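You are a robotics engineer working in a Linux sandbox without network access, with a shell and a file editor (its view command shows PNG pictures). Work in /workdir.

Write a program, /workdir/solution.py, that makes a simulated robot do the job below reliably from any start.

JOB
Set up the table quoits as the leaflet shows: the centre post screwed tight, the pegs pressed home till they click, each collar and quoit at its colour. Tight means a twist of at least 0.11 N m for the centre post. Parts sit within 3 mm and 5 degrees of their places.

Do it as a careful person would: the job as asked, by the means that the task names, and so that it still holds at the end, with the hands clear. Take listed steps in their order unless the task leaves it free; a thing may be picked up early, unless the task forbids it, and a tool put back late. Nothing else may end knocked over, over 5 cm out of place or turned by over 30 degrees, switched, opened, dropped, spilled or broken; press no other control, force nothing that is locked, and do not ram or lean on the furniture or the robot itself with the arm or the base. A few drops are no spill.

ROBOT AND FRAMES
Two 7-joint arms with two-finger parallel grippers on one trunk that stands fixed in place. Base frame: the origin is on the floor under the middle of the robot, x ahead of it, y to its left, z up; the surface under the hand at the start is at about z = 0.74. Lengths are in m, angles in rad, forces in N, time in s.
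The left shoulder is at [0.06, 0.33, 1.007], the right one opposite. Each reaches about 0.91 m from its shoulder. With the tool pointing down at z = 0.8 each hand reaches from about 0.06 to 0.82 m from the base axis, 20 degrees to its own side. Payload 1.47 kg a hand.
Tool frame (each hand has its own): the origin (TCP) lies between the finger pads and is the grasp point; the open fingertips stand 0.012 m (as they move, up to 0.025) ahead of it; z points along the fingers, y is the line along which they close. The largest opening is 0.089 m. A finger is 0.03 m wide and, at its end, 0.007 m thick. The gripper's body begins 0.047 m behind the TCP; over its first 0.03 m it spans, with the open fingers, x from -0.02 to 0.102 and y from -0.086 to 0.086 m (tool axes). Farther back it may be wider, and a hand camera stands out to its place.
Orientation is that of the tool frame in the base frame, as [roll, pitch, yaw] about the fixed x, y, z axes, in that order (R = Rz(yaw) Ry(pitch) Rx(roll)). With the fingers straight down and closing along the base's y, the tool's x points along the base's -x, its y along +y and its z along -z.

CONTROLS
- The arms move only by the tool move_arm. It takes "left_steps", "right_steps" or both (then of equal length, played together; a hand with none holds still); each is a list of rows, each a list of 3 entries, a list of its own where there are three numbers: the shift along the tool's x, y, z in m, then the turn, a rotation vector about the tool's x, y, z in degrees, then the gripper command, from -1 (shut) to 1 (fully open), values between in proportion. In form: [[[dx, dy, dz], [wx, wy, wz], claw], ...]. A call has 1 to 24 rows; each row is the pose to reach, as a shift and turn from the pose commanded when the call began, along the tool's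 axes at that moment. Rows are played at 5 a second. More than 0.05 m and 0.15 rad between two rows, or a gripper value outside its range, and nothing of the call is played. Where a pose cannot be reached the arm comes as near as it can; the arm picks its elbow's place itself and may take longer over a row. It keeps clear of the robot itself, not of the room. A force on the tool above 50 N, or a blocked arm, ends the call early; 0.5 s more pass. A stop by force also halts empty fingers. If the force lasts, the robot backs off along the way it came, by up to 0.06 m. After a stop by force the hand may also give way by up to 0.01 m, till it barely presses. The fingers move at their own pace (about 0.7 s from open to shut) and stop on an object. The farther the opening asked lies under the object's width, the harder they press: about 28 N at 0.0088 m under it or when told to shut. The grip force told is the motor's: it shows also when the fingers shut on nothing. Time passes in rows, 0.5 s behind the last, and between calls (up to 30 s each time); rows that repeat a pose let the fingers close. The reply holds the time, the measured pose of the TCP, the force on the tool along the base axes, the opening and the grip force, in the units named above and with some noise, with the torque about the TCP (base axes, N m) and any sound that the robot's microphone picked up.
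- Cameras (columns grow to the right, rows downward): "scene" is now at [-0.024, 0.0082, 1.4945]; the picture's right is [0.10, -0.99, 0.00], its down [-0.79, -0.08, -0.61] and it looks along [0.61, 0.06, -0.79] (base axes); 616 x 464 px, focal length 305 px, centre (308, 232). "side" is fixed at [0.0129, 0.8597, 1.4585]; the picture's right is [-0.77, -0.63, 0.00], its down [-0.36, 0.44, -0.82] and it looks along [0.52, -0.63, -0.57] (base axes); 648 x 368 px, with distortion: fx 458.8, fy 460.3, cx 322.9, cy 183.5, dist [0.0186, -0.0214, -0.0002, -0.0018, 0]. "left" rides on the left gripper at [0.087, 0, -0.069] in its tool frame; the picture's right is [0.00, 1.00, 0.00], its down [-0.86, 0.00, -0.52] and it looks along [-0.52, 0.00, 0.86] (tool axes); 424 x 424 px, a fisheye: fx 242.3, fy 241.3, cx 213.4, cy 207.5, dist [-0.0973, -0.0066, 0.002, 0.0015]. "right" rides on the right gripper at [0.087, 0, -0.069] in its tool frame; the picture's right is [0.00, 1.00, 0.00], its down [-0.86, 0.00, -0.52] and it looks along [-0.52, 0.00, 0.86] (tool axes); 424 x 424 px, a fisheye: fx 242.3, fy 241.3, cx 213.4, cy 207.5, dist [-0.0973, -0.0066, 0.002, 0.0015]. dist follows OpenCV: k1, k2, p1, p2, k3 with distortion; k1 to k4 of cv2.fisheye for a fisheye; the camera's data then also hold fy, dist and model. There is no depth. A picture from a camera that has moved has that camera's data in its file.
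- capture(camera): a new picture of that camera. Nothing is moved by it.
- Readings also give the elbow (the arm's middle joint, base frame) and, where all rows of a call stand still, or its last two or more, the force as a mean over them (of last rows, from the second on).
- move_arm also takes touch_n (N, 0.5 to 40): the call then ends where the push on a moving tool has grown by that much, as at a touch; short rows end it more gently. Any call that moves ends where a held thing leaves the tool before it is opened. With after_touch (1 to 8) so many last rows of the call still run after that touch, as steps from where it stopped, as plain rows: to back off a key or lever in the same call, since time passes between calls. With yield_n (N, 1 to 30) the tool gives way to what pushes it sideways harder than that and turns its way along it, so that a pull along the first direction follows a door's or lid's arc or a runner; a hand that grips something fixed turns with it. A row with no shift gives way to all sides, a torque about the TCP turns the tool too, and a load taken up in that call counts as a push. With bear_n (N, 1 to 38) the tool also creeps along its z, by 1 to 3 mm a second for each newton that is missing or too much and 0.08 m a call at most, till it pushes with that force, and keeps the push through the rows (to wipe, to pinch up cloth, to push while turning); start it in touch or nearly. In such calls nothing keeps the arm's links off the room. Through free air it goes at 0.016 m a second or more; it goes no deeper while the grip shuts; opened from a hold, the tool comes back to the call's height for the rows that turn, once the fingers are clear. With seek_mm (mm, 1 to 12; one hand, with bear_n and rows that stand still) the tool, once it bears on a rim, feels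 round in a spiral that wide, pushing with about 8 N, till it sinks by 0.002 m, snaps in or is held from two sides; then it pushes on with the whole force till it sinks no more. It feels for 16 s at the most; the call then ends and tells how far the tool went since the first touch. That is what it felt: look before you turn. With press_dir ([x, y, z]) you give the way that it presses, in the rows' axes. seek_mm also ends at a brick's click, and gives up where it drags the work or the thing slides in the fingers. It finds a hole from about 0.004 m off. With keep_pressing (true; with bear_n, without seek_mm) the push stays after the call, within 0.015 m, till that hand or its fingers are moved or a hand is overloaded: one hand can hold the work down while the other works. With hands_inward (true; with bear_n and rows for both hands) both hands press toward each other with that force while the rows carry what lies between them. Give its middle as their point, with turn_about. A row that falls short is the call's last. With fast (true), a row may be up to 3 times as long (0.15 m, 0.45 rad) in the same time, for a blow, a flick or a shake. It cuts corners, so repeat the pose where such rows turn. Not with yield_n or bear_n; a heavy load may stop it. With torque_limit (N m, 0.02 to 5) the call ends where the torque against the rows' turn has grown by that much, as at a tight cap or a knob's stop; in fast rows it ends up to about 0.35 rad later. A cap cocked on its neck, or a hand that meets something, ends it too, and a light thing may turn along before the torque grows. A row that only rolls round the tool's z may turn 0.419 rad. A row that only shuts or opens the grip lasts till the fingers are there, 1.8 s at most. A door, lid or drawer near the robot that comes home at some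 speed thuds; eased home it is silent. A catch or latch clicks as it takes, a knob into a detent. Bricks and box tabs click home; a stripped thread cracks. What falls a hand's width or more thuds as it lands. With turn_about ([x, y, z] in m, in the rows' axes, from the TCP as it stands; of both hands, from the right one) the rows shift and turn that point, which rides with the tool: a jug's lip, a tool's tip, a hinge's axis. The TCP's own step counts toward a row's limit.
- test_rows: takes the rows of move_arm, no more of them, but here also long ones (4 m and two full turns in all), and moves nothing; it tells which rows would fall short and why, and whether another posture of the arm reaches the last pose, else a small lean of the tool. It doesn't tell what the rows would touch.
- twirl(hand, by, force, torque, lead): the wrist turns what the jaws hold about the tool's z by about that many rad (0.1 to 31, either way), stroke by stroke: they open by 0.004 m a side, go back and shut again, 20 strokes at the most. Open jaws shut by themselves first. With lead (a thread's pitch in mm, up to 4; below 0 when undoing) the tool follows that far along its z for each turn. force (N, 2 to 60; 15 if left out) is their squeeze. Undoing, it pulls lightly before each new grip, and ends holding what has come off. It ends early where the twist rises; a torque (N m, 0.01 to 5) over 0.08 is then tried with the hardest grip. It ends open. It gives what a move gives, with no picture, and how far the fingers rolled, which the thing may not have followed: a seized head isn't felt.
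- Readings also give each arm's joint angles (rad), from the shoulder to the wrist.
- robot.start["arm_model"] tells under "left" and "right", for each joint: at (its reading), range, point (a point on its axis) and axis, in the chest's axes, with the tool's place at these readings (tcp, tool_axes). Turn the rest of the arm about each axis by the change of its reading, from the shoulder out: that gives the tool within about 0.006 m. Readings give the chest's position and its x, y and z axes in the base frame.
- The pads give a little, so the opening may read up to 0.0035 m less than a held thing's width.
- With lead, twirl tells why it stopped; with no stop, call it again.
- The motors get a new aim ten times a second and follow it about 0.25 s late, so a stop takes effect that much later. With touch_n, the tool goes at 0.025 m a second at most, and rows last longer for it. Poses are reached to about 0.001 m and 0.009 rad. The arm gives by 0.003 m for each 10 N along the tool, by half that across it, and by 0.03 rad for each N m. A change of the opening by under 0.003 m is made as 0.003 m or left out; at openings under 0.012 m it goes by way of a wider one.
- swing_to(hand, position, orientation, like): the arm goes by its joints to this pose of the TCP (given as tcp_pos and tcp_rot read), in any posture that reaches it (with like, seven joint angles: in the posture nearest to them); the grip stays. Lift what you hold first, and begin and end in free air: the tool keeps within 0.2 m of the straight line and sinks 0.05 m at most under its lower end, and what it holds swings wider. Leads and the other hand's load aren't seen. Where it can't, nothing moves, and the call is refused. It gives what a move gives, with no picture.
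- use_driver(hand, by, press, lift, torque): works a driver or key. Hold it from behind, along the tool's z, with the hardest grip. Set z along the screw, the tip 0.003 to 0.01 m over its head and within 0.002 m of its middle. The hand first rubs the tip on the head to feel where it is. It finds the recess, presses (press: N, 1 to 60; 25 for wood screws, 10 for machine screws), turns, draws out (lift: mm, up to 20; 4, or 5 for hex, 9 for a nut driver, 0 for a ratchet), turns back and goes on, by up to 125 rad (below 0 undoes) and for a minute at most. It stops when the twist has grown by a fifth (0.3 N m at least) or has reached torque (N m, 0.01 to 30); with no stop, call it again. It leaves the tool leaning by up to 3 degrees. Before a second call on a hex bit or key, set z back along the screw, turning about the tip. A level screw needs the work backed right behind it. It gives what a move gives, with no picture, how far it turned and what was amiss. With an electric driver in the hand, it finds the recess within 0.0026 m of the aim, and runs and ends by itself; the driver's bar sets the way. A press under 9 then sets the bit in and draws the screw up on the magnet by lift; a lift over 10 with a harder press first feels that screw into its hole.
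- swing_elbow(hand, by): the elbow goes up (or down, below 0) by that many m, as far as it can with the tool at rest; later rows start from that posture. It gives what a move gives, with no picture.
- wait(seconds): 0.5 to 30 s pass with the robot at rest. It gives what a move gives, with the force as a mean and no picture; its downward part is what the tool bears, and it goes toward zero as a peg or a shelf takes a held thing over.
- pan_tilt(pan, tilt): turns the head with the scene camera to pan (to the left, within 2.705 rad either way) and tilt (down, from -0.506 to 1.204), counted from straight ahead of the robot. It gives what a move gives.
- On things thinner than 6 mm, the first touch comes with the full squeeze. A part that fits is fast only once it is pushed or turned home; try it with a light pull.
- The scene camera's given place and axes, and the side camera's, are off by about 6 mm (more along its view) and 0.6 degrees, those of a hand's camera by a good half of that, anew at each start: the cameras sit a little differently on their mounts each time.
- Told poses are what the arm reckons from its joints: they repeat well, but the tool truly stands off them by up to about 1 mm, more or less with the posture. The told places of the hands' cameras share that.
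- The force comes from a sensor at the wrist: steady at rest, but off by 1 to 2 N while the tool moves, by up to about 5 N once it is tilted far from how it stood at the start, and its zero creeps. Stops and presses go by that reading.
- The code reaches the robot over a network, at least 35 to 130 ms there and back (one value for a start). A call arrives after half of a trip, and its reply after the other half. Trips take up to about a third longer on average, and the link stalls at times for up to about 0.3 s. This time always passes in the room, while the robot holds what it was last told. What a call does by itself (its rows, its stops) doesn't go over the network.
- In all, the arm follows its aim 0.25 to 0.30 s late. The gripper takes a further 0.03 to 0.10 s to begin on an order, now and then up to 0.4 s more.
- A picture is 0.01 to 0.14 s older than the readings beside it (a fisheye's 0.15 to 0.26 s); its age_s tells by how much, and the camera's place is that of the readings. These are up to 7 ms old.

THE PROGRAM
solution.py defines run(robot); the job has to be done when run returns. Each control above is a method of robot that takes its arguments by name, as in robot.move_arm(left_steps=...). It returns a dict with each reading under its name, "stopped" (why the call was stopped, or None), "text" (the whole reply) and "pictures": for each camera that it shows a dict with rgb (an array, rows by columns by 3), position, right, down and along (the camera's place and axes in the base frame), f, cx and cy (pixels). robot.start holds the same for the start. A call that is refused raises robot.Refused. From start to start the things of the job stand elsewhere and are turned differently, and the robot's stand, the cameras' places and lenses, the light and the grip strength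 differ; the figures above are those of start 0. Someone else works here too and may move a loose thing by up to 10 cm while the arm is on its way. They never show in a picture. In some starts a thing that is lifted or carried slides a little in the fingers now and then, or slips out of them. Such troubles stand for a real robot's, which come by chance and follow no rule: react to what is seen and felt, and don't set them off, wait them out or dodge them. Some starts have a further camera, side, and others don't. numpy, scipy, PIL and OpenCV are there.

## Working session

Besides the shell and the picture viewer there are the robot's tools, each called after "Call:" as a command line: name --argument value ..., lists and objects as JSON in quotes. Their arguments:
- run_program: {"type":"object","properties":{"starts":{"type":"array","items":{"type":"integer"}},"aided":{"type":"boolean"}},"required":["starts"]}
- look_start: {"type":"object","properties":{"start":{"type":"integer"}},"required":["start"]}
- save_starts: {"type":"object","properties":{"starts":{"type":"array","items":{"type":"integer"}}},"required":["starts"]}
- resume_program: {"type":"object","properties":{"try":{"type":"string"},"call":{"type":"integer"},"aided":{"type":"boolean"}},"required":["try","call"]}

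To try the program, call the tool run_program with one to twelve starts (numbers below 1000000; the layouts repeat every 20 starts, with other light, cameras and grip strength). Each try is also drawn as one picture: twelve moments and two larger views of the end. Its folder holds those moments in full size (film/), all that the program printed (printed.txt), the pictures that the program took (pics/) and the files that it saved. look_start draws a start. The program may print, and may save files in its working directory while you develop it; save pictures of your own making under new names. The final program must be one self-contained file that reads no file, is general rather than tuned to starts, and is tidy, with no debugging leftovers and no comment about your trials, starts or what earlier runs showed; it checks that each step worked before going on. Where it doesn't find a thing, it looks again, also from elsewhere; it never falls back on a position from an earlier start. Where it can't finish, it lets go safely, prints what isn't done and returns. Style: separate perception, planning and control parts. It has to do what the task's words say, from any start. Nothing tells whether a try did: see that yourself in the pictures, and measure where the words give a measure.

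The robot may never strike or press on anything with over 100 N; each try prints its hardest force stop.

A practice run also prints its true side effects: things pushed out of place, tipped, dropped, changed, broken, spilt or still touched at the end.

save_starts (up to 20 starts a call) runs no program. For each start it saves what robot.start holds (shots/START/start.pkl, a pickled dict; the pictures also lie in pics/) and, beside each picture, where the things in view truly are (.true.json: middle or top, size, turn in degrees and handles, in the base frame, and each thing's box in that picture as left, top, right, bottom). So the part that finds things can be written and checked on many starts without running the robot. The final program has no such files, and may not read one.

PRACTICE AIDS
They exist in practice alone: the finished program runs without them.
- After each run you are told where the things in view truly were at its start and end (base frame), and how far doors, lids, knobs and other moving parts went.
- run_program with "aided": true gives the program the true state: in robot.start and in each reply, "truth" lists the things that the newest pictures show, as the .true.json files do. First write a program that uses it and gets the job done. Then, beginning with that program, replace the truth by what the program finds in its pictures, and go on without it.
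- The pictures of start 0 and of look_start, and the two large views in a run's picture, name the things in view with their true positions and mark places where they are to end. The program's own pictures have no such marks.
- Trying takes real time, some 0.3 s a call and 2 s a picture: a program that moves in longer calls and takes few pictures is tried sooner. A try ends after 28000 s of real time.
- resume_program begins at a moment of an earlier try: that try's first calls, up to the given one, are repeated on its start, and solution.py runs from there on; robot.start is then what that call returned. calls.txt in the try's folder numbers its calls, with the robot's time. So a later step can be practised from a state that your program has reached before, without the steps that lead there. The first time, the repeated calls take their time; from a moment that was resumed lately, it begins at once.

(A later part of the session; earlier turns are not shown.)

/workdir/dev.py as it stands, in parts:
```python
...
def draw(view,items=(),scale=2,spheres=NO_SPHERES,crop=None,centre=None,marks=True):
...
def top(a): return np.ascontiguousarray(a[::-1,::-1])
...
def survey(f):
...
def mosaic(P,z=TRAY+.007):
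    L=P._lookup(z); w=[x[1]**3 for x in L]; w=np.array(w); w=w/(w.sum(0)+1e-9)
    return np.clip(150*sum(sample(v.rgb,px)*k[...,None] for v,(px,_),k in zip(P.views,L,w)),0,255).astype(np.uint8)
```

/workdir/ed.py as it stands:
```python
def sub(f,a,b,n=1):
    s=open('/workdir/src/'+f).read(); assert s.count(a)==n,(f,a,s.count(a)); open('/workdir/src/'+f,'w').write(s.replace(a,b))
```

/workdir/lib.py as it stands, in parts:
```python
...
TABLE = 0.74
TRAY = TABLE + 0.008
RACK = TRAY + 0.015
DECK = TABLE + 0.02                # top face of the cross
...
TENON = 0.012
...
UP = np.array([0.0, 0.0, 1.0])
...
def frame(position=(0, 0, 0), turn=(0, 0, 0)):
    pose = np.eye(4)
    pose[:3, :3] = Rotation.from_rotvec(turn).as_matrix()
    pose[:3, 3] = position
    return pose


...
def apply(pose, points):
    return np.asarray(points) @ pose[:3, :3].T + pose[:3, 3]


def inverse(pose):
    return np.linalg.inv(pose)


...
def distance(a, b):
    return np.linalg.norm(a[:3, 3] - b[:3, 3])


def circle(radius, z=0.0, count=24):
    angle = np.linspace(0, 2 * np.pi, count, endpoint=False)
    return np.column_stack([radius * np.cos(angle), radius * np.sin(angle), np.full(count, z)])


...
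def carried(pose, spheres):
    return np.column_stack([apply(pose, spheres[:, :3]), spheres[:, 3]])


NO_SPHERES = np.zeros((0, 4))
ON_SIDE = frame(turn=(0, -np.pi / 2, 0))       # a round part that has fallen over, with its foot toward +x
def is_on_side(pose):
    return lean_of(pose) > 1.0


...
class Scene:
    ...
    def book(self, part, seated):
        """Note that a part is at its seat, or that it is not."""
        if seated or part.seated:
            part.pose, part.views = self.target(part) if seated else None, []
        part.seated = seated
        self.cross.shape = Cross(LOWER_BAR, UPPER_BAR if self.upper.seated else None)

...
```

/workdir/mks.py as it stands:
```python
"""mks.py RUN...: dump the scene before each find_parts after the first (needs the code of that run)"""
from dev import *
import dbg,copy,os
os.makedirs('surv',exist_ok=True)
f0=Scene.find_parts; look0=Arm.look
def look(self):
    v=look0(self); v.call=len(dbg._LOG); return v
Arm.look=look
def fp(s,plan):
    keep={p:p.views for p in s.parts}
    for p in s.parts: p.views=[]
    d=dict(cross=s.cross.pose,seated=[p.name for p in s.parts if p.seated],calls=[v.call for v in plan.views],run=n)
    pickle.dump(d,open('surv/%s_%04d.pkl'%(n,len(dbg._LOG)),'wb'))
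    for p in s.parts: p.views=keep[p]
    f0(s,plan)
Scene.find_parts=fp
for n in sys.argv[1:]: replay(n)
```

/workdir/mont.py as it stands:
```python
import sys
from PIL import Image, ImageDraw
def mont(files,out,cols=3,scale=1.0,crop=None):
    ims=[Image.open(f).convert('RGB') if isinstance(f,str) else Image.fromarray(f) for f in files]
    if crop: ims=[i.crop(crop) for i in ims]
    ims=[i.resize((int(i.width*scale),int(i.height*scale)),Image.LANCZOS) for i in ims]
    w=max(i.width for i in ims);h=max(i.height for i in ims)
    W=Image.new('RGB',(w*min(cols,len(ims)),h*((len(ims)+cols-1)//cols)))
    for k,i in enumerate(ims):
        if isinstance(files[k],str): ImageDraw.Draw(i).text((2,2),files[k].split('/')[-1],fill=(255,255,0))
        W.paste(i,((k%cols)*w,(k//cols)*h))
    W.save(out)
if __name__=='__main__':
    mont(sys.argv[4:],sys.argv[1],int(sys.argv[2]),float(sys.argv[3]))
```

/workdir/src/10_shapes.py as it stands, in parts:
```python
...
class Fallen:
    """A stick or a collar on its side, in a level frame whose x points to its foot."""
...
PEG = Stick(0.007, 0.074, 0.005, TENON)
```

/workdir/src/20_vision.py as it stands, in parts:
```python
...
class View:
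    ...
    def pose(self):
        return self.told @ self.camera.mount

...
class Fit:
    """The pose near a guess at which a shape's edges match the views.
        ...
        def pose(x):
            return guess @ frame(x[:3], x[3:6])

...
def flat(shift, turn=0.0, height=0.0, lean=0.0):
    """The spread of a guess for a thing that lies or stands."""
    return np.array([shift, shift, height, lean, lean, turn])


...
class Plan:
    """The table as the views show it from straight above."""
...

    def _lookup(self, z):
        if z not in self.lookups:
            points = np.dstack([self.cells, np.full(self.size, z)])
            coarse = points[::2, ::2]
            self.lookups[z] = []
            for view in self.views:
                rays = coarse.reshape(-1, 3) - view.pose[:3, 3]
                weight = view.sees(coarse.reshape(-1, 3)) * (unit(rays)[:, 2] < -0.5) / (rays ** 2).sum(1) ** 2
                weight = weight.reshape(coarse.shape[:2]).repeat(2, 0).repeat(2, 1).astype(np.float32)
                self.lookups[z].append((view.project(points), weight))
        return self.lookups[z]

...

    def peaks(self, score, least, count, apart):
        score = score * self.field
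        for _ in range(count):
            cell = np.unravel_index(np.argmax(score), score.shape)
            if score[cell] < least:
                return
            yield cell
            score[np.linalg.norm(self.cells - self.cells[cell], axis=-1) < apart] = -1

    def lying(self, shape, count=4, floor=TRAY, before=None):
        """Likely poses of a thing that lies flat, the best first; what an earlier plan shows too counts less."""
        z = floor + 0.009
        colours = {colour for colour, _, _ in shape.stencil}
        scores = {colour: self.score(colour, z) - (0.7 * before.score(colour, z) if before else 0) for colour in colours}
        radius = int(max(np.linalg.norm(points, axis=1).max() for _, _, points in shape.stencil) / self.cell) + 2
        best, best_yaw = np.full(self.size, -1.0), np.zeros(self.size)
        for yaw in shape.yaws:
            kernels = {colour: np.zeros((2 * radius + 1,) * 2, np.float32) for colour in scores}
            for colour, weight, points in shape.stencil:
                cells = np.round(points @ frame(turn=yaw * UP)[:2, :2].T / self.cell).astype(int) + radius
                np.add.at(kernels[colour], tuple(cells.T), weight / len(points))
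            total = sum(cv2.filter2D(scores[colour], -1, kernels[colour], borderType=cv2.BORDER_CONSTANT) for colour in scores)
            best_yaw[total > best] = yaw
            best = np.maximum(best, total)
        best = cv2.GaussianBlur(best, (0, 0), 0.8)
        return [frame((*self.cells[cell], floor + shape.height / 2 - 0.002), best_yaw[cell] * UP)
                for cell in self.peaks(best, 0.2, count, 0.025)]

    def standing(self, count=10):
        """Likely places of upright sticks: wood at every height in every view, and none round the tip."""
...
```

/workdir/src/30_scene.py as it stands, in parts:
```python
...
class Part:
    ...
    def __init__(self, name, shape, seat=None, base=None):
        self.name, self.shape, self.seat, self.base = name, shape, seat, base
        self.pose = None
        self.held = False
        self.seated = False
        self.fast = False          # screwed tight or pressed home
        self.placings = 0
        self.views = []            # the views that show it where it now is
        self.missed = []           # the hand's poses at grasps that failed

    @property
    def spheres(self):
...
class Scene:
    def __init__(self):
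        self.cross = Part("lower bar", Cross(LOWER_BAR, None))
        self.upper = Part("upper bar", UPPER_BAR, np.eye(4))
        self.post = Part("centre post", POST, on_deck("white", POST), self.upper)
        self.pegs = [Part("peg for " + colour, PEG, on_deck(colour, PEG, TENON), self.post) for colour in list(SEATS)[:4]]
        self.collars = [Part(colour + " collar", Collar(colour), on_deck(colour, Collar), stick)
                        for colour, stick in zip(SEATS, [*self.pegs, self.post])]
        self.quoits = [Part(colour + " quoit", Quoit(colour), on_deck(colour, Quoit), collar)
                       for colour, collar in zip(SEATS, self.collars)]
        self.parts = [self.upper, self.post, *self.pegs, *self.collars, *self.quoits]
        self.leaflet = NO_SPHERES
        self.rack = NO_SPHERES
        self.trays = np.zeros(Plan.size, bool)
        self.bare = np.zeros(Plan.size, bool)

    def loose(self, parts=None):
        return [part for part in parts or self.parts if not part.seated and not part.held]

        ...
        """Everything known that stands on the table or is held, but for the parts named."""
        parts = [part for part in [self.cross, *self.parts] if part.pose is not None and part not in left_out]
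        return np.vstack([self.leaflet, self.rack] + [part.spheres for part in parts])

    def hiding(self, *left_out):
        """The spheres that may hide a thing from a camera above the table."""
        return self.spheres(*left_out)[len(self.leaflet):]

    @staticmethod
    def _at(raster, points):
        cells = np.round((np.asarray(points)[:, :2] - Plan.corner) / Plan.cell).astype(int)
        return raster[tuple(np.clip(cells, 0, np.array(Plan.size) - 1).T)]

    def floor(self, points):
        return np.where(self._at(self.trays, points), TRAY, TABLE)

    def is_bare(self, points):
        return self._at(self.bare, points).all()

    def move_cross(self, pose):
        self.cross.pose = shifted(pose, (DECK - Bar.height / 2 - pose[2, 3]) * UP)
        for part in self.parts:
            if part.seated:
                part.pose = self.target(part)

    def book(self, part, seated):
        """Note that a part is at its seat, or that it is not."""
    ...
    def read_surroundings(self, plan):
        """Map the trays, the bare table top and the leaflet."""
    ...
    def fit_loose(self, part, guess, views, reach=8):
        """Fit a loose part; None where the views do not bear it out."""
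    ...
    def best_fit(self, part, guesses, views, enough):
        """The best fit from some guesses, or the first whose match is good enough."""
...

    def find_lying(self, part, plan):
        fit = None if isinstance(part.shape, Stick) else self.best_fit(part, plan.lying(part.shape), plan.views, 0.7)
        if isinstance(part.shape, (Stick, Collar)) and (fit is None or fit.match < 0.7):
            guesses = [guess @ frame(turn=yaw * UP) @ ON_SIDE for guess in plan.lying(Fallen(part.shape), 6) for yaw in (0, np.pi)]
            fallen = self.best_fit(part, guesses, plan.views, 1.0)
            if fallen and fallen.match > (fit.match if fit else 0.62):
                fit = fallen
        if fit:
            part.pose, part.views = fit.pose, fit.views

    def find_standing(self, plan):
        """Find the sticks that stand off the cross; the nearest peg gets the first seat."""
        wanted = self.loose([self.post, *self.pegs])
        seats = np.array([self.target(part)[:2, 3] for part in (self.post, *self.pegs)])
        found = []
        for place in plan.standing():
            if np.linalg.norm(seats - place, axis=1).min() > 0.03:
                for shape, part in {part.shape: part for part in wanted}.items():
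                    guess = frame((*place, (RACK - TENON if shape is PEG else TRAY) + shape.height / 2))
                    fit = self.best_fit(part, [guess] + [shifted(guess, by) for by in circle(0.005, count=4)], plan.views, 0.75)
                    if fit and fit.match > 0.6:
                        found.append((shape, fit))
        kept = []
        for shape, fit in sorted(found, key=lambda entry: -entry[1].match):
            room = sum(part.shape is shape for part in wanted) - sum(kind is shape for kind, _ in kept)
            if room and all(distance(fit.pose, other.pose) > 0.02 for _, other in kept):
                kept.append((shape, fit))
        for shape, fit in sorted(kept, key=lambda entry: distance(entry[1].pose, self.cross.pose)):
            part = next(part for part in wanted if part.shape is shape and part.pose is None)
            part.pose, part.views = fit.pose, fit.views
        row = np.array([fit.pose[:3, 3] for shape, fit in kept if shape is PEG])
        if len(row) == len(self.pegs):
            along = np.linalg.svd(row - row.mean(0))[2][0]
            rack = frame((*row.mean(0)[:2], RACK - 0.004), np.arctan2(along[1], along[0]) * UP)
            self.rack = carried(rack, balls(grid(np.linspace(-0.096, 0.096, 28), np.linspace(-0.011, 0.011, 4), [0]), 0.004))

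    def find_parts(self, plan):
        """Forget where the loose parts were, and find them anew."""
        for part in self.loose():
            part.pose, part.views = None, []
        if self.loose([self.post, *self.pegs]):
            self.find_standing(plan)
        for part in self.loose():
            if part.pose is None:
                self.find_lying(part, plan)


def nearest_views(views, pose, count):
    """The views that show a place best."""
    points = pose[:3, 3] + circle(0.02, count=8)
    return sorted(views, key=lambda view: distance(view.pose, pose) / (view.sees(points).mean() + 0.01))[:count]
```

```bash
cd /workdir; cat dev.py; cat /tmp/d.py; cat mks2.py; ls surv; cat ed.py; cat build.sh
```

```text
import pickle, json, glob, time, sys
import numpy as np, cv2
from PIL import Image
from replay import *
from mont import mont
np.set_printoptions(precision=4,suppress=True,linewidth=200)
def draw(view,items=(),scale=2,spheres=NO_SPHERES,crop=None,centre=None,marks=True):
    im=cv2.resize(np.clip(view.rgb*150,0,255).astype(np.uint8),None,fx=scale,fy=scale,interpolation=cv2.INTER_CUBIC)
    allp=[]
    for shape,pose in items:
        for g in shape.edges(apply(inverse(pose),view.pose[:3,3])):
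            if not len(g[1]): continue
            X=apply(pose,g[1]); s=view.sees(X,spheres)
            for uv,k in zip(view.project(X),s):
                if marks: cv2.circle(im,tuple(int(round(v)) for v in (uv+.5)*scale-.5),1,(255,0,255) if k else (90,90,255),-1)
                allp.append(uv)
        if marks:
            e=Edges(view,shape,pose,2,spheres)
            for uv in e.targets: cv2.circle(im,tuple(int(round(v)) for v in (uv+.5)*scale-.5),1,(0,255,0),-1)
    if crop:
        c=(np.clip(np.mean(allp,0) if centre is None else view.project(np.array(centre)),crop,424-crop)*scale).astype(int); r=int(crop*scale); im=im[c[1]-r:c[1]+r,c[0]-r:c[0]+r]
    return im
def ps(T): return '%s yaw %.1f lean %.1f'%(T[:3,3],np.degrees(yaw_of(T)),np.degrees(lean_of(T)))
def gray(a): return np.repeat(np.clip(a*255,0,255).astype(np.uint8)[...,None],3,2)
def top(a): return np.ascontiguousarray(a[::-1,::-1])
def run_views(n):
    """views of a run with calibrated cameras"""
    j=replay(n,45); V=views(n,{h:j.arms[h].camera for h in HANDS}); return j,V
import re
def calibrated(n):
    """views of a run with cameras calibrated as in the run (independent of the present code)"""
    cams={h:Camera() for h in HANDS}; V=views(n,cams)
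    for l in open(folder(n)+'/trace.txt'):
        m=re.match(r'(\d+) t\d+ +calib \d+ \[(.*?)\] \[(.*?)\]',l)
        if m: V[int(m[1])].camera.mount=frame(np.array(m[2].split(),float)/1000,np.array(m[3].split(),float)/1000)
    return V
def events(n,pat):
    for l in open(folder(n)+'/trace.txt'):
        m=re.match(r'(\d+) t\d+ +'+pat,l)
        if m: yield int(m[1]),m,l
def nums(s): return np.array(s.split(),float)
_V={}
def survey(f):
    d=pickle.load(open('/workdir/surv/%s.pkl'%f,'rb'))
    if d['run'] not in _V: _V.clear(); _V[d['run']]=calibrated(d['run'])
    V=_V[d['run']]
    for v in V.values(): v.scores={}
    vs=[V[i] for i in d['calls']]; S=Scene(); S.move_cross(d['cross'])
    for p in S.parts:
        if p.name in d['seated']: S.book(p,True)
    T={}
    for v in vs:
        for t in v.truth or []:
            if not any(u['name']==t['name'] and (t['name']!='peg' or np.linalg.norm(np.subtract(u['centre'],t['centre']))<.01) for u in T.values()): T[len(T)]=t
    return S,vs,list(T.values()),[V[i] for i in sorted(V)[:7]]
def mosaic(P,z=TRAY+.007):
    L=P._lookup(z); w=[x[1]**3 for x in L]; w=np.array(w); w=w/(w.sum(0)+1e-9)
    return np.clip(150*sum(sample(v.rgb,px)*k[...,None] for v,(px,_),k in zip(P.views,L,w)),0,255).astype(np.uint8)
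import sys; sys.path.insert(0,'/workdir')
from dev import *
fs=['022_44_0101','022_45_0100','022_45_0231','022_45_0359','022_46_0096','022_46_0280','022_46_0341','022_46_0445','022_47_0253','022_47_0316']+[sorted(glob.glob('surv/023_%d*'%n))[k][5:-4] for n in range(48,53) for k in (5,)]
for f in fs:
    S,vs,T,first=survey(f); P=Plan(vs); B=Plan(first); S.read_surroundings(P); out=[]
    part=S.post if f in('022_44_0101','022_45_0100','022_46_0096') else S.pegs[3]
    tr_=[np.array(t['centre']) for t in T if t['name'] in('peg','centre post') and 60<t['tilt']<120]
    t0=time.time()
    for floor in (TABLE+.002,DECK):
        for k,g in enumerate(P.lying(Fallen(part.shape),6,floor,B)):
            near=nearest_views(vs,g,3)
            fits=[S._fit_lying(Fallen(part.shape),g@frame(turn=y*UP),near,S.hiding(part),9) for y in (0,np.pi)]
            ft=max(fits,key=lambda x:x.match)
            b=Fit(Fallen(part.shape),ft.pose,nearest_views(first,g,3),flat(.002,.02),reach=3)
            d=min([np.linalg.norm(ft.pose[:3,3]-c) for c in tr_]+[1])
            if ft.match>.45 or d<.02: out.append('%s%d(%d,%d,%d) %.2f/%.2f-%.2f%s'%('TD'[floor==DECK],k,*(ft.pose[:3,3]*1e3),ft.match,min(x.match for x in fits),b.match,'*%.0f'%(d*1e3) if d<.02 else ''))
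    print(f[4:],len(tr_),'%.0fs'%(time.time()-t0),' '.join(out))
"""same as mks.py, from the trace alone"""
from dev import *
import os
os.makedirs('surv',exist_ok=True)
for n in sys.argv[1:]:
    log=pickle.load(open(folder(n)+'/log.pkl','rb'))[1]; caps=[k for k,e in enumerate(log,1) if e[0]=='capture']
    names=[p.name for p in Scene().parts]; first=None; found=[]
    for l in open(folder(n)+'/trace.txt'):
        w=l.split(); i=int(w[0])
        if 'SURVEY' in l: first=i
        m=re.search(r'cross True \[(.*?)\] y(\S+)',l) or re.search(r'calib.*\[(.*?)\] y(\S+) l',l)
        if m: cross=frame(nums(m[1]),np.radians(float(m[2]))*UP)
        if w[2]=='found': found.append(l)
        if w[2]=='dt':
            calls=caps[:7] if first is None else [c for c in caps if first<c<=i]
            pickle.dump(dict(cross=cross,seated=[x for x in names if found and not any('found '+x+' ' in f for f in found)],calls=calls,run=n),open('surv/%s_%04d.pkl'%(n,i),'wb')); found=[]
022_44_0044.pkl
022_44_0101.pkl
022_44_0129.pkl
022_44_0149.pkl
022_45_0044.pkl
022_45_0100.pkl
022_45_0231.pkl
022_45_0291.pkl
022_45_0359.pkl
022_45_0375.pkl
022_45_0392.pkl
022_46_0044.pkl
022_46_0096.pkl
022_46_0124.pkl
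022_46_0252.pkl
022_46_0280.pkl
022_46_0341.pkl
022_46_0400.pkl
022_46_0445.pkl
022_46_0473.pkl
022_46_0501.pkl
022_47_0044.pkl
022_47_0097.pkl
022_47_0253.pkl
022_47_0316.pkl
022_47_0344.pkl
022_47_0371.pkl
023_48_0044.pkl
023_48_0074.pkl
023_48_0104.pkl
023_48_0145.pkl
023_48_0187.pkl
023_48_0216.pkl
023_48_0266.pkl
023_49_0044.pkl
023_49_0074.pkl
023_49_0104.pkl
023_49_0145.pkl
023_49_0183.pkl
023_49_0212.pkl
023_49_0260.pkl
023_50_0043.pkl
023_50_0073.pkl
023_50_0103.pkl
023_50_0144.pkl
023_50_0186.pkl
023_50_0215.pkl
023_50_0269.pkl
023_51_0044.pkl
023_51_0074.pkl
023_51_0104.pkl
023_51_0145.pkl
023_51_0187.pkl
023_51_0216.pkl
023_51_0262.pkl
023_52_0044.pkl
023_52_0074.pkl
023_52_0104.pkl
023_52_0145.pkl
023_52_0187.pkl
023_52_0216.pkl
023_52_0266.pkl
def sub(f,a,b,n=1):
    s=open('/workdir/src/'+f).read(); assert s.count(a)==n,(f,a,s.count(a)); open('/workdir/src/'+f,'w').write(s.replace(a,b))
#!/bin/bash
# ./build.sh lib | dev | final
cd /workdir; cat src/[0-9]*.py > lib.py; cat lib.py debug.py > dbg.py
[ "$1" = dev ] && cp dbg.py solution.py; [ "$1" = final ] && cp lib.py solution.py
python3 -c "import lib, dbg"
```

```bash
cd /workdir; rm -rf old/src_024; cp -r src old/src_024; cat > /tmp/e1.py <<'EOF'
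import sys; sys.path.insert(0,'/workdir')
from ed import sub
# ---- vision
sub('20_vision.py','''    def lying(self, shape, count=4, floor=TRAY, before=None):
        """Likely poses of a thing that lies flat, the best first; what an earlier plan shows too counts less."""
''','''    def lying(self, shape, count=4, floor=TRAY, within=True, before=None):
        """Likely poses of a thing that lies flat, the best first; what an earlier plan shows too counts less."""
''')
sub('20_vision.py','''        best = cv2.GaussianBlur(best, (0, 0), 0.8)
        return''','''        best = cv2.GaussianBlur(best, (0, 0), 0.8) * within
        return''')
sub('20_vision.py','''    def peaks(self''','''    def near(self, points, margin):
        """The cells within a margin of any of some points."""
        far = np.ones(self.size, np.uint8)
        far[self.index(points)] = 0
        return cv2.distanceTransform(far, cv2.DIST_L2, 5) * self.cell <= margin

    def peaks(self''')
sub('20_vision.py','''    def _lookup(self, z):''','''    @classmethod
    def index(cls, points):
        cells = np.round((np.asarray(points)[:, :2] - cls.corner) / cls.cell).astype(int)
        return tuple(np.clip(cells, 0, np.array(cls.size) - 1).T)

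    def _lookup(self, z):''')
# ---- scene
sub('30_scene.py','''    @staticmethod
    def _at(raster, points):
        cells = np.round((np.asarray(points)[:, :2] - Plan.corner) / Plan.cell).astype(int)
        return raster[tuple(np.clip(cells, 0, np.array(Plan.size) - 1).T)]

    def floor(self, points):
        return np.where(self._at(self.trays, points), TRAY, TABLE)

    def is_bare(self, points):
        return self._at(self.bare, points).all()
''','''    def floor(self, points):
        return np.where(self.trays[Plan.index(points)], TRAY, TABLE)

    def is_bare(self, points):
        return self.bare[Plan.index(points)].all()

    def is_buried(self, part, pose):
        """Whether a part at that pose would lie inside or under another thing."""
        own, others = carried(pose, part.shape.spheres)[:, None], self.hiding(part)
        inside = np.linalg.norm(own[..., :2] - others[:, :2], axis=2) < others[:, 3] + 0.004
        return (inside & (own[..., 2] < others[:, 2] + others[:, 3])).any(1).mean() > 0.3
''')
sub('30_scene.py','''        self.missed = []           # the hand's poses at grasps that failed
''','''        self.missed = []           # the hand's poses at grasps that failed
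        self.not_at = []           # the poses at which it was sought in vain
''')
sub('30_scene.py','''        self.bare = np.zeros(Plan.size, bool)
''','''        self.bare = np.zeros(Plan.size, bool)
        self.first_views = []      # the table before anything was moved
''')
s=open('/workdir/src/30_scene.py').read()
a=s.index('    def find_lying(self'); b=s.index('    def find_standing(self')
s=s[:a]+'''    def find_flat(self, part, plan):
        """Find a bar or a ring that lies flat."""
        fit = self.best_fit(part, plan.lying(part.shape), plan.views, 0.7)
        if fit:
            part.pose, part.views = fit.pose, fit.views

    def find_fallen(self, part, plan):
        """Find a stick or a collar on its side. Rims and trims look alike, but they show in the first views too."""
        shape, before, least = Fallen(part.shape), Plan(self.first_views), 0.45
        guesses = plan.lying(shape, 6, TABLE + 0.002, ~plan.near(self.cross.spheres, 0.008), before)
        guesses += plan.lying(shape, 6, DECK, plan.near(self.cross.spheres, 0.004), before)
        for guess, yaw in itertools.product(guesses, (0, np.pi)):
            fit = self.fit_loose(part, guess @ frame(turn=yaw * UP) @ ON_SIDE, nearest_views(plan.views, guess, 3), 9)
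            if fit and fit.match > least and not self.is_buried(part, fit.pose):
                earlier = Fit(shape, fit.pose @ inverse(ON_SIDE), nearest_views(before.views, guess, 3), flat(0.002, 0.02), reach=3)
                merit = fit.match - 0.5 * earlier.match - 0.15 * sum(distance(fit.pose, pose) < 0.02 for pose in part.not_at)
                if merit > least:
                    part.pose, part.views, least = fit.pose, fit.views, merit

'''+s[b:]
a=s.index('    def find_parts(self'); b=s.index('def nearest_views')
s=s[:a]+'''    def find_parts(self, plan):
        """Forget where the loose parts were, and find them anew."""
        for part in self.loose():
            part.pose, part.views = None, []
        if self.loose([self.post, *self.pegs]):
            self.find_standing(plan)
        for part in self.loose([self.upper, *self.collars, *self.quoits]):
            self.find_flat(part, plan)
        for part in self.loose([self.post, *self.pegs, *self.collars]):
            if part.pose is None and self.first_views:
                self.find_fallen(part, plan)
        self.first_views = self.first_views or list(plan.views)


'''+s[b:]
s=s.replace("guess = frame((*place, (RACK - TENON if shape is PEG else TRAY) + shape.height / 2))","guess = frame((*place, (RACK - TENON if shape is PEG else self.floor([place])[0]) + shape.height / 2))")
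open('/workdir/src/30_scene.py','w').write(s)
EOF
python3 /tmp/e1.py; ./build.sh lib; cat > /tmp/d2.py <<'EOF'
import sys; sys.path.insert(0,'/workdir')
from dev import *
fs=[f[5:-4] for f in sorted(glob.glob('surv/*.pkl')) if any(k in f for k in sys.argv[1:]) and not f.endswith(('0044.pkl','0043.pkl'))]
for f in fs:
    S,vs,T,first=survey(f); S.first_views=first
    B=Plan(first); 
    if not hasattr(sys,'rk') or sys.rk[0]!=f[:6]:
        S0=Scene(); S0.move_cross(S.cross.pose); S0.read_surroundings(B); S0.find_standing(B); sys.rk=(f[:6],S0.rack)
    S.rack=sys.rk[1]
    P=Plan(vs); S.read_surroundings(P); t0=time.time(); S.find_parts(P); out=[]
    for p in S.loose():
        key={'upper bar':'upper cross'}.get(p.name,'peg' if p.shape is PEG else p.name)
        c=[t for t in T if key in t['name']]
        if p.pose is None: out.append('MISS %s%s'%(p.name,[(np.round(t['centre'],3).tolist(),t['tilt']) for t in c if p.shape is not PEG or t['tilt']>10])); continue
        t=min(c,key=lambda t:np.linalg.norm(t['centre']-p.pose[:3,3])) if c else None
        d=np.linalg.norm(t['centre']-p.pose[:3,3]) if t else 1
        if is_on_side(p.pose) or (d>.004 and p.shape is not PEG): out.append('%s(%d,%d,%d)%s e%.0f'%(p.name[:14],*(p.pose[:3,3]*1e3),'F'*int(is_on_side(p.pose)),d*1e3))
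    print(f[4:],len(vs),'%.0fs'%(time.time()-t0),'; '.join(out),flush=True)
    pickle.dump(S.__dict__|dict(first_views=[],parts=None,state=[(p.pose,p.seated) for p in S.parts],cross=S.cross.pose,upper=None,post=None,pegs=None,collars=None,quoits=None),open('/tmp/S_%s.pkl'%f,'wb'))
EOF
(python3 /tmp/d2.py 022_44 022_45 022_46 022_47 > /tmp/o1.txt 2>&1 &  python3 /tmp/d2.py 023_ > /tmp/o2.txt 2>&1; wait); cat /tmp/o1.txt /tmp/o2.txt
```

```text
Still running in the background as job /tmp/bash_jobs.1000/d2a00d9c5eb8 (pid 5632).
```

```bash
cat /tmp/bash_jobs.1000/d2a00d9c5eb8/rc 2>/dev/null; ps aux | grep d2.py | head; cat /tmp/o1.txt /tmp/o2.txt
```

```text
0
agent     5780  0.0  0.0   4320  2668 ?        S    01:16   0:00 grep d2.py
44_0101 7 13s centre post(675,148,749)F e1
44_0129 7 13s centre post(675,148,749)F e1
44_0149 7 12s centre post(675,148,749)F e2
45_0100 7 14s centre post(718,219,748)F e5
45_0231 7 12s peg for red(716,25,747)F e392
45_0291 7 11s peg for red(715,25,746)F e74
45_0359 7 16s peg for yellow(716,25,747)F e75; peg for red(632,449,755)F e1
45_0375 7 16s peg for yellow(715,25,746)F e75; peg for red(632,449,755)F e0
45_0392 7 16s peg for yellow(716,25,747)F e75; peg for red(632,449,755)F e1
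46_0096 7 13s centre post(702,226,749)F e1
46_0124 7 13s centre post(702,225,749)F e1; red collar(560,359,757) e4
46_0252 7 5s 
46_0280 7 12s peg for red(535,87,761)F e346
46_0341 7 17s peg for yellow(740,344,747)F e1; peg for red(537,108,768)F e120
46_0400 7 17s peg for yellow(740,348,747)F e2; peg for red(512,86,760)F e122
46_0445 7 11s peg for red(538,109,768)F e32
46_0473 7 12s peg for red(514,88,766)F e21
46_0501 7 12s peg for red(513,87,764)F e24
47_0097 7 27s centre post(699,197,753)F e5; peg for yellow(428,265,746)F e242; peg for red(431,326,755)F e220
47_0253 7 25s peg for green(661,240,757)F e129; peg for yellow(542,64,770)F e318; peg for red(430,344,755)F e218
47_0316 7 24s peg for green(650,216,751)F e153; peg for yellow(541,64,769)F e122; peg for red(430,321,755)F e221
47_0344 7 25s peg for green(650,217,751)F e153; peg for yellow(542,64,769)F e121; peg for red(431,343,758)F e216
47_0371 7 19s peg for yellow(649,216,751)F e153; peg for red(547,64,769)F e119; red collar(612,166,746) e147
48_0074 7 9s 
48_0104 7 14s peg for red(836,295,747)F e242
48_0145 7 20s upper bar(437,506,758) e1000; centre post(618,302,790) e1000; peg for yellow(552,345,755)F e1000; peg for red(836,295,747)F e1000; blue collar(635,572,746) e1000; green collar(542,413,754) e1000; yellow collar(502,285,754) e1000; red collar(533,360,754) e1000; white collar(546,467,754) e1000; blue quoit(487,-119,753) e1000; green quoit(429,-246,753) e1000; yellow quoit(603,-205,753) e1000; red quoit(535,-325,753) e1000; white quoit(576,-103,753) e1000
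48_0187 7 19s upper bar(437,506,758) e1000; centre post(618,302,790) e1000; peg for yellow(552,346,755)F e1000; peg for red(836,295,747)F e1000; blue collar(635,572,746) e1000; green collar(542,413,754) e1000; yellow collar(502,285,754) e1000; red collar(533,360,754) e1000; white collar(549,463,754) e1000; blue quoit(487,-120,753) e1000; green quoit(429,-246,753) e1000; yellow quoit(603,-205,753) e1000; red quoit(535,-325,753) e1000; white quoit(576,-103,753) e1000
48_0216 7 24s peg for green(678,612,747)F e2; peg for yellow(552,345,755)F e1; peg for red(836,295,747)F e252
48_0266 7 24s peg for green(678,613,747)F e2; peg for yellow(552,345,755)F e1; peg for red(836,295,747)F e252
49_0074 7 15s centre post(676,173,749)F e1
49_0104 7 20s centre post(676,173,749)F e1; peg for red(641,137,747)F e223
49_0145 7 25s centre post(676,173,749)F e1; peg for yellow(641,137,747)F e232; peg for red(596,362,762)F e2
49_0183 7 25s centre post(676,173,749)F e1; peg for yellow(641,136,747)F e232; peg for red(595,362,762)F e2
49_0212 7 30s centre post(676,173,749)F e1; peg for green(544,394,755)F e1; peg for yellow(641,137,747)F e228; peg for red(596,358,762)F e1
49_0260 7 29s centre post(676,173,749)F e1; peg for green(544,394,755)F e2; peg for yellow(641,137,747)F e227; MISS peg for red[([0.545, 0.396, 0.755], 90), ([0.596, 0.36, 0.762], 103)]
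50_0073 7 9s 
50_0103 7 14s peg for red(788,374,747)F e98
50_0144 7 19s peg for yellow(768,394,767)F e24; peg for red(794,375,747)F e49
50_0186 7 26s peg for green(787,475,754)F e14; peg for yellow(768,395,767)F e23; peg for red(795,375,747)F e49
50_0215 7 25s peg for green(775,466,757)F e2; peg for yellow(774,419,763)F e2; peg for red(777,374,756)F e43
50_0269 7 25s peg for green(785,474,754)F e13; peg for yellow(773,424,758)F e10; peg for red(781,377,746)F e44
51_0074 7 8s 
51_0104 7 14s peg for red(671,355,755)F e77
51_0145 7 19s peg for yellow(671,356,755)F e117; peg for red(802,211,746)F e3
51_0187 7 23s peg for green(784,352,752)F e3; peg for yellow(671,356,755)F e115; peg for red(802,211,746)F e3
51_0216 7 28s peg for blue(784,352,752)F e3; peg for green(671,356,755)F e62; peg for yellow(639,407,755)F e1; peg for red(803,211,746)F e3
51_0262 7 32s peg for blue(641,387,755)F e1; peg for green(787,353,752)F e3; peg for yellow(672,354,755)F e47; peg for red(803,211,746)F e4; MISS white collar[([0.345, 1.612, 0.013], 90)]
52_0074 7 9s 
52_0104 7 14s peg for red(673,365,755)F e108
52_0145 7 19s peg for yellow(750,332,747)F e116; peg for red(647,378,755)F e2
52_0187 7 24s peg for green(548,427,755)F e2; peg for yellow(751,332,747)F e116; peg for red(647,377,755)F e3
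52_0216 7 26s peg for green(548,427,755)F e2; peg for yellow(647,377,755)F e2; peg for red(750,331,747)F e116
52_0266 7 24s peg for green(548,427,755)F e2; peg for yellow(647,377,755)F e2; peg for red(750,331,747)F e116
```

```bash
cd /workdir; cat > /tmp/m.py <<'EOF'
import sys; sys.path.insert(0,'/workdir')
from dev import *
def load(f):
    d=pickle.load(open('/tmp/S_%s.pkl'%f,'rb')); S=Scene()
    for k in ('leaflet','rack','trays','bare'): setattr(S,k,d[k])
    S.move_cross(d['cross'])
    for p,(pose,seated) in zip(S.parts,d['state']):
        if seated: S.book(p,True)
        else: p.pose=pose
    return S
def pic(f,x0=.38,x1=.92,y0=-.1,y1=.7,k=2):
    _,vs,T,first=survey(f); S=load(f); P=Plan(vs); im=mosaic(P)
    im=cv2.resize(im,None,fx=k,fy=k,interpolation=cv2.INTER_CUBIC)
    c=lambda p: tuple(int(v) for v in ((np.array(p[:2])-Plan.corner)/Plan.cell*k+k/2)[::-1])
    for cn in cv2.findContours(cv2.resize(P.field.astype(np.uint8),None,fx=k,fy=k),cv2.RETR_LIST,cv2.CHAIN_APPROX_SIMPLE)[0]: cv2.polylines(im,[cn],True,(0,0,255))
    for p in [S.post,*S.pegs]:
        if p.pose is not None and not p.seated:
            if is_on_side(p.pose): a,b=apply(p.pose,[(0,0,-.037),(0,0,.037)]); cv2.line(im,c(a),c(b),(255,0,255)); cv2.circle(im,c(b),3,(255,0,255))
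            else: cv2.circle(im,c(p.pose[:3,3]),5,(255,0,0))
    a,b=c((x0,y0)),c((x1,y1)); return top(im[a[1]:b[1],a[0]:b[0]])
if __name__=='__main__':
    ims=[pic(f) for f in sys.argv[1:]]
    Image.fromarray(np.vstack([np.hstack(ims[i:i+2]) for i in range(0,len(ims),2)])).save('/tmp/m.png')
EOF
python3 /tmp/m.py 022_47_0097 022_47_0316 022_46_0445 022_46_0280 023_50_0215 023_49_0260
```

```text
(no output)
```

View /tmp/m.png

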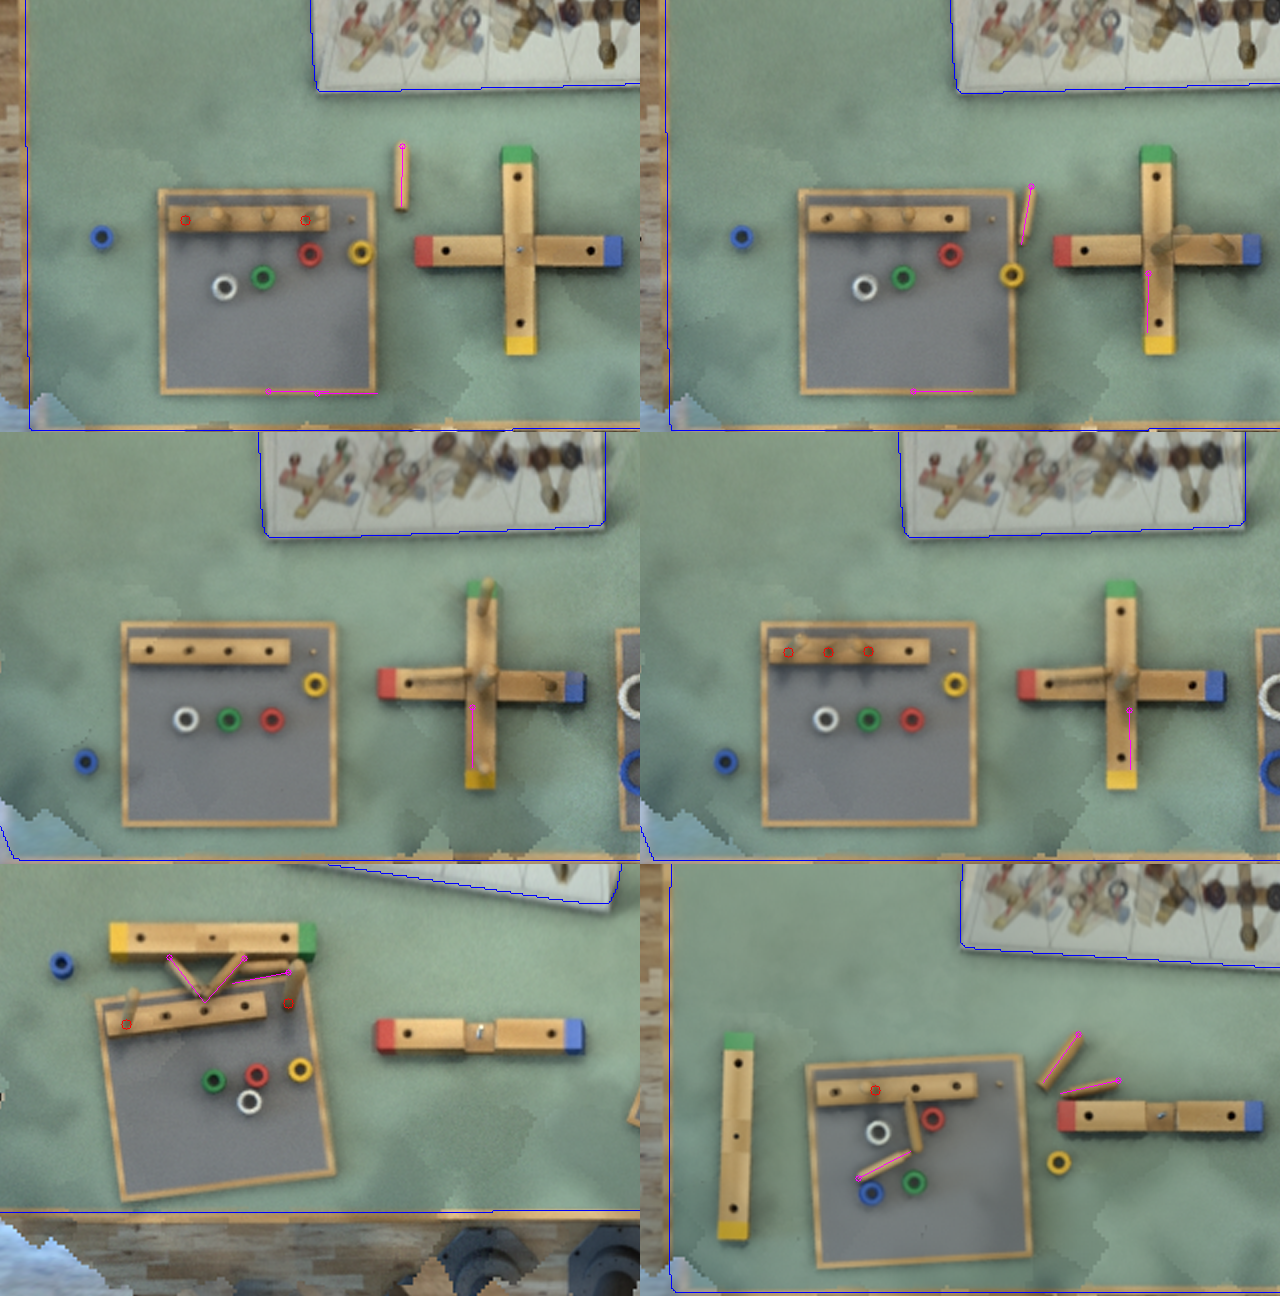

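```bash
cd /workdir; grep -E "found (peg|centre)" runs/022_47*/trace.txt | head -16 | cut -c1-130; cat > /tmp/f.py <<'EOF'
import sys; sys.path.insert(0,'/workdir')
from dev import *
for f in ['022_47_0044','022_47_0097','022_47_0316']:
    S,vs,T,first=survey(f); P=Plan(vs); S.read_surroundings(P)
    print(f,[(np.round(t['centre'],3).tolist(),t['tilt']) for t in T if t['name']=='peg'])
    for place in P.standing():
        g=frame((*place,RACK-TENON+PEG.height/2))
        fit=Fit(PEG,g,nearest_views(vs,g,4),flat(.008,0,.0005,.004),NO_SPHERES,9)
        print('  ',place,fit.pose[:3,3],round(fit.match,2),fit.expected)
ims=[draw(v,[],1) for v in vs[2:]]
Image.fromarray(np.vstack([np.hstack(ims[:3]),np.hstack(ims[3:]+[ims[0]*0])])).save('/tmp/m.png')
EOF
python3 /tmp/f.py
```

```text
022_47_0044 [([0.645, 0.465, 0.788], 0), ([0.645, 0.415, 0.788], 0), ([0.645, 0.365, 0.788], 0)]
   [0.6475 0.3175] [0.6445 0.3175 0.7884] 0.6 430
   [0.6475 0.3675] [0.647  0.3663 0.7885] 0.6 438
   [0.65   0.2625] [0.6457 0.2633 0.7882] 0.77 431
   [0.64  0.465] [0.6447 0.4673 0.7878] 0.73 425
   [0.6475 0.4175] [0.6463 0.4171 0.7884] 0.56 428
   [0.6    0.0425] [0.6041 0.031  0.7886] 0.3 399
   [0.6325 0.4425] [0.6353 0.4466 0.7877] 0.25 427
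   [0.46   0.4325] [0.4564 0.4309 0.7877] 0.3 440
   [ 0.5875 -0.055 ] [ 0.59   -0.0572  0.7882] 0.35 388
   [0.605 0.095] [0.6027 0.0918 0.7882] 0.26 406
022_47_0097 [([0.645, 0.465, 0.788], 0), ([0.645, 0.415, 0.788], 0), ([0.645, 0.365, 0.788], 0)]
   [0.6475 0.3175] [0.6445 0.3179 0.7882] 0.64 430
   [0.6475 0.3675] [0.6472 0.3664 0.7885] 0.59 439
   [0.64  0.465] [0.6448 0.4676 0.7878] 0.74 424
   [0.6475 0.4175] [0.6465 0.4171 0.7884] 0.55 428
   [0.6325 0.4425] [0.6344 0.4474 0.7877] 0.28 427
   [0.6   0.045] [0.6019 0.0453 0.7881] 0.29 389
   [0.6075 0.095 ] [0.6023 0.0924 0.788 ] 0.2 406
   [ 0.5875 -0.0575] [ 0.5894 -0.0591  0.7882] 0.36 352
   [0.63 0.35] [0.6348 0.3603 0.7882] 0.55 439
   [0.6075 0.0725] [0.6034 0.0743 0.7879] 0.2 402
022_47_0316 [([0.607, -0.037, 0.785], 0), ([0.645, 0.415, 0.788], 0), ([0.645, 0.365, 0.788], 0)]
   [0.6475 0.3675] [0.6472 0.3661 0.7883] 0.58 437
   [0.645  0.4175] [0.6465 0.4165 0.7884] 0.57 428
   [ 0.6125 -0.0375] [ 0.6088 -0.0358  0.7875] 0.63 392
   [0.6325 0.35  ] [0.6345 0.3597 0.7881] 0.56 440
   [0.6075 0.0225] [0.6059 0.0187 0.788 ] 0.33 395
   [0.6075 0.095 ] [0.5995 0.0908 0.7883] 0.37 401
   [ 0.5875 -0.055 ] [ 0.5916 -0.0519  0.7878] 0.46 388
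   [ 0.61   -0.0025] [ 0.6057 -0.004   0.7882] 0.38 374
   [0.6325 0.3275] [0.636  0.3252 0.7884] 0.31 432
   [0.615  0.0575] [0.6079 0.0524 0.7879] 0.46 401grep: runs/022_47*/trace.txt: No such file or directory
```

View /tmp/m.png

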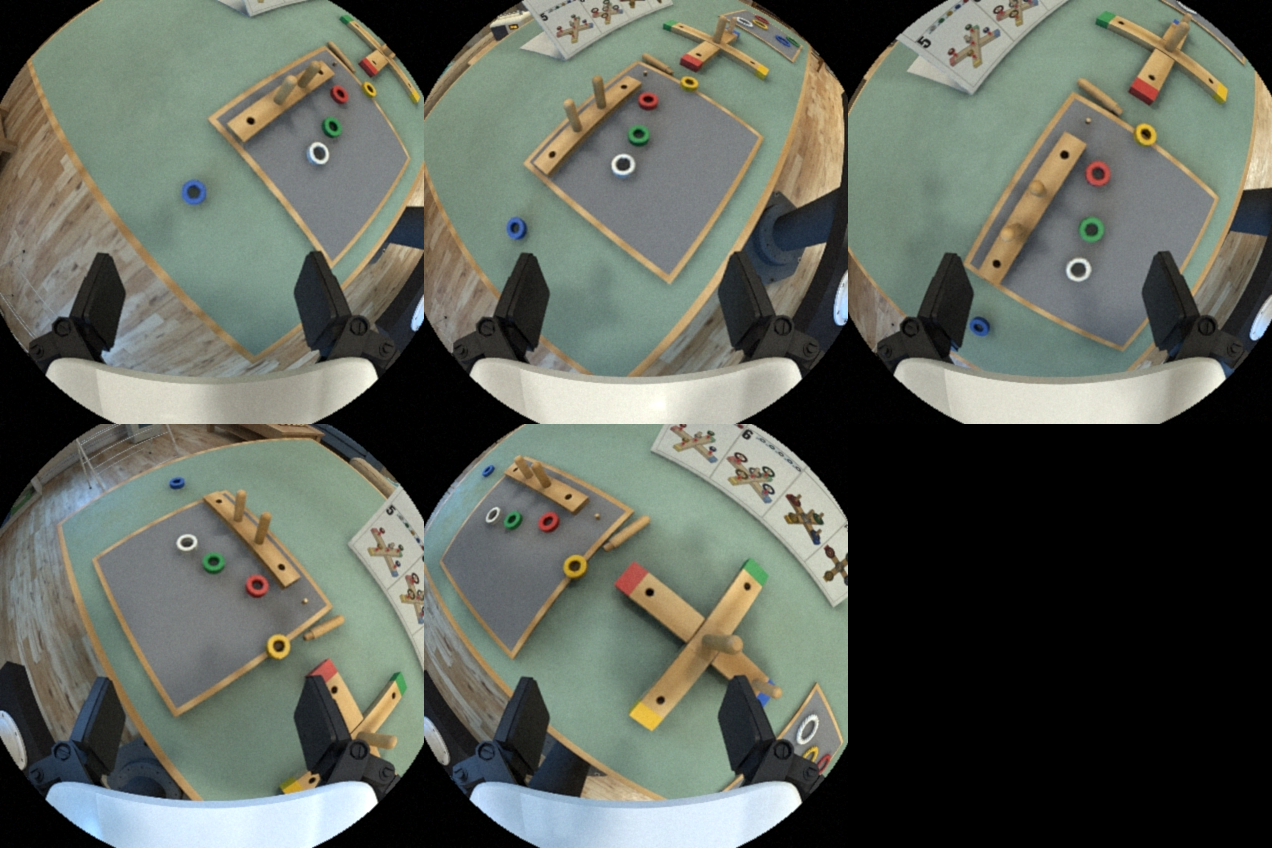

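```bash
cd /workdir; cat ev.py; cat mk.py; ls cache | wc -l; ls cache | tr '\n' ' '; ls runs | tail -5; sed -n 1,40p replay.py
```

```text
from dev import *
ims=[]
for f in sorted(glob.glob('cache/%s*'%(sys.argv[1] if len(sys.argv)>1 else ''))):
    vs,T,_=pickle.load(open(f,'rb'))
    for v in vs: v.scores={}
    t=time.time(); P=Plan(vs); S=Scene(); S.read_surroundings(P); ok=S.find_cross(P); S.find_parts(P)
    dbg._STATE['truth']=T; out=[]
    pegs=np.array([t['centre'] for t in T if t['name']=='peg']); pegs=pegs[np.argsort(pegs[:,1])]
    dbg._STATE['truth']=T+[dict(name='peg',centre=list(2*pegs[0]-pegs[1]),yaw=0,tilt=0)]
    for p in S.parts:
        if p.pose is None: out.append(p.name+' MISSING'); continue
        key={'upper bar':'upper cross'}.get(p.name,'peg' if p.shape is PEG else p.name)
        tt=min((t for t in dbg._STATE['truth'] if key in t['name']),key=lambda t:np.linalg.norm(t['centre']-p.pose[:3,3]))
        e=(p.pose[:3,3]-tt['centre'])*1000; dl=np.degrees(lean_of(p.pose))-tt['tilt']
        if np.linalg.norm(e)>2.6 or abs(dl)>4: out.append('%s %s l%.0f/%d'%(p.name,np.round(e,1),np.degrees(lean_of(p.pose)),tt['tilt']))
    print(f[6:-4],ok,'leaf',S.leaflet[:,:2].min(0,initial=9),S.leaflet[:,1].max(initial=-9).round(2),'trays %.3f'%(S.trays.sum()*Plan.cell**2),len(P.standing()),'%.1fs'%(time.time()-t),out)
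    im=np.dstack([S.trays*150+P.field*60,P.bare*120+P.field*60,(P.score('grey',TRAY)*200)]).astype(np.uint8)
    for c in P.standing(): cv2.circle(im,tuple(int(x) for x in ((c-Plan.corner)/Plan.cell)[::-1]),3,(255,255,255),1)
    for c in S.leaflet[::15,:2]: cv2.circle(im,tuple(int(x) for x in ((c-Plan.corner)/Plan.cell)[::-1]),2,(255,255,0),1)
    ims.append(top(im))
mont(ims[:12],'pics/m.png',3,0.7)
"""cache survey views of runs: mk.py 013_21 ..."""
from dev import *
for n in sys.argv[1:]:
    V=calibrated(n); caps=sorted(V)
    vs=[V[i] for i in caps[:7]]
    T={}
    for v in vs:
        for t in v.truth or []: T[(t['name'],tuple(t['centre']))]=t
    pickle.dump((vs,list(T.values()),[V[i] for i in caps[7:17]]),open('cache/%s.pkl'%n,'wb'))
16
013_21.pkl 013_22.pkl 013_23.pkl 013_24.pkl 013_25.pkl 013_26.pkl 013_27.pkl 013_28.pkl 013_29.pkl 013_30.pkl 019_0.pkl 019_31.pkl 020_32.pkl 020_33.pkl 020_34.pkl 020_35.pkl 023_start48
023_start49
023_start50
023_start51
023_start52
"""replay.py RUN [upto]: run the current code against a run's recorded replies."""
import sys, pickle, glob, numpy as np
from PIL import Image
import dbg
from dbg import *
class Done(BaseException): pass
def folder(n): return glob.glob('/workdir/runs/'+(n.replace('_','_start').rjust(0) if isinstance(n,str) and '_' in n else '%03d_*'%int(n)))[0]
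_files={}
def picture(f,i,c,p):
    if f not in _files:
        log=pickle.load(open(f+'/log.pkl','rb'))[1]
        names=sorted((n for n in glob.glob(f+'/pics/*.png') if '/000_' not in n),key=lambda n:int(n.split('/')[-1].split('_')[0]))
        calls=[k for k,e in enumerate(log,1) if e[0]=='capture']
        if len(names)!=len(calls): print('picture count differs',len(names),len(calls))
        _files[f]=dict(zip(calls,names))
    return dict(p,rgb=np.array(Image.open(_files[f][i]).convert('RGB')))
class Fake:
    class Refused(Exception): pass
    def __init__(s,n,upto=None):
        s.f=folder(n); s.start,s.log=pickle.load(open(s.f+'/log.pkl','rb')); s.i=0; s.upto=upto or len(s.log)
    def __getattr__(s,name):
        def f(**k):
            if s.i>=s.upto: raise Done()
            n,a,r=s.log[s.i]; s.i+=1
            if n!=name or set(a)!=set(k): print('DIVERGED at',s.i,n,list(a),name,list(k)); raise Done()
            if isinstance(r,str): raise s.Refused(r)
            return dict(r,pictures={c:picture(s.f,s.i,c,p) for c,p in r['pictures'].items()})
        return f
def replay(n,upto=None,echo=False):
    dbg._STATE['echo']=echo; dbg._LOG.clear()
    try: dbg._run(dbg._Rec(Fake(n,upto)))
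    except Done: pass
    return dbg._STATE['job']
def views(n,cams=None):
    """{call: (View, truth)} of a run"""
    f=folder(n); last,log=pickle.load(open(f+'/log.pkl','rb')); cams=cams or {h:Camera() for h in HANDS}; out={}
    for i,(name,k,r) in enumerate(log,1):
        if isinstance(r,str): continue
        if 'left_tcp_pos' in r: last=r
        if name=='capture' and k['camera'] in HANDS:
```

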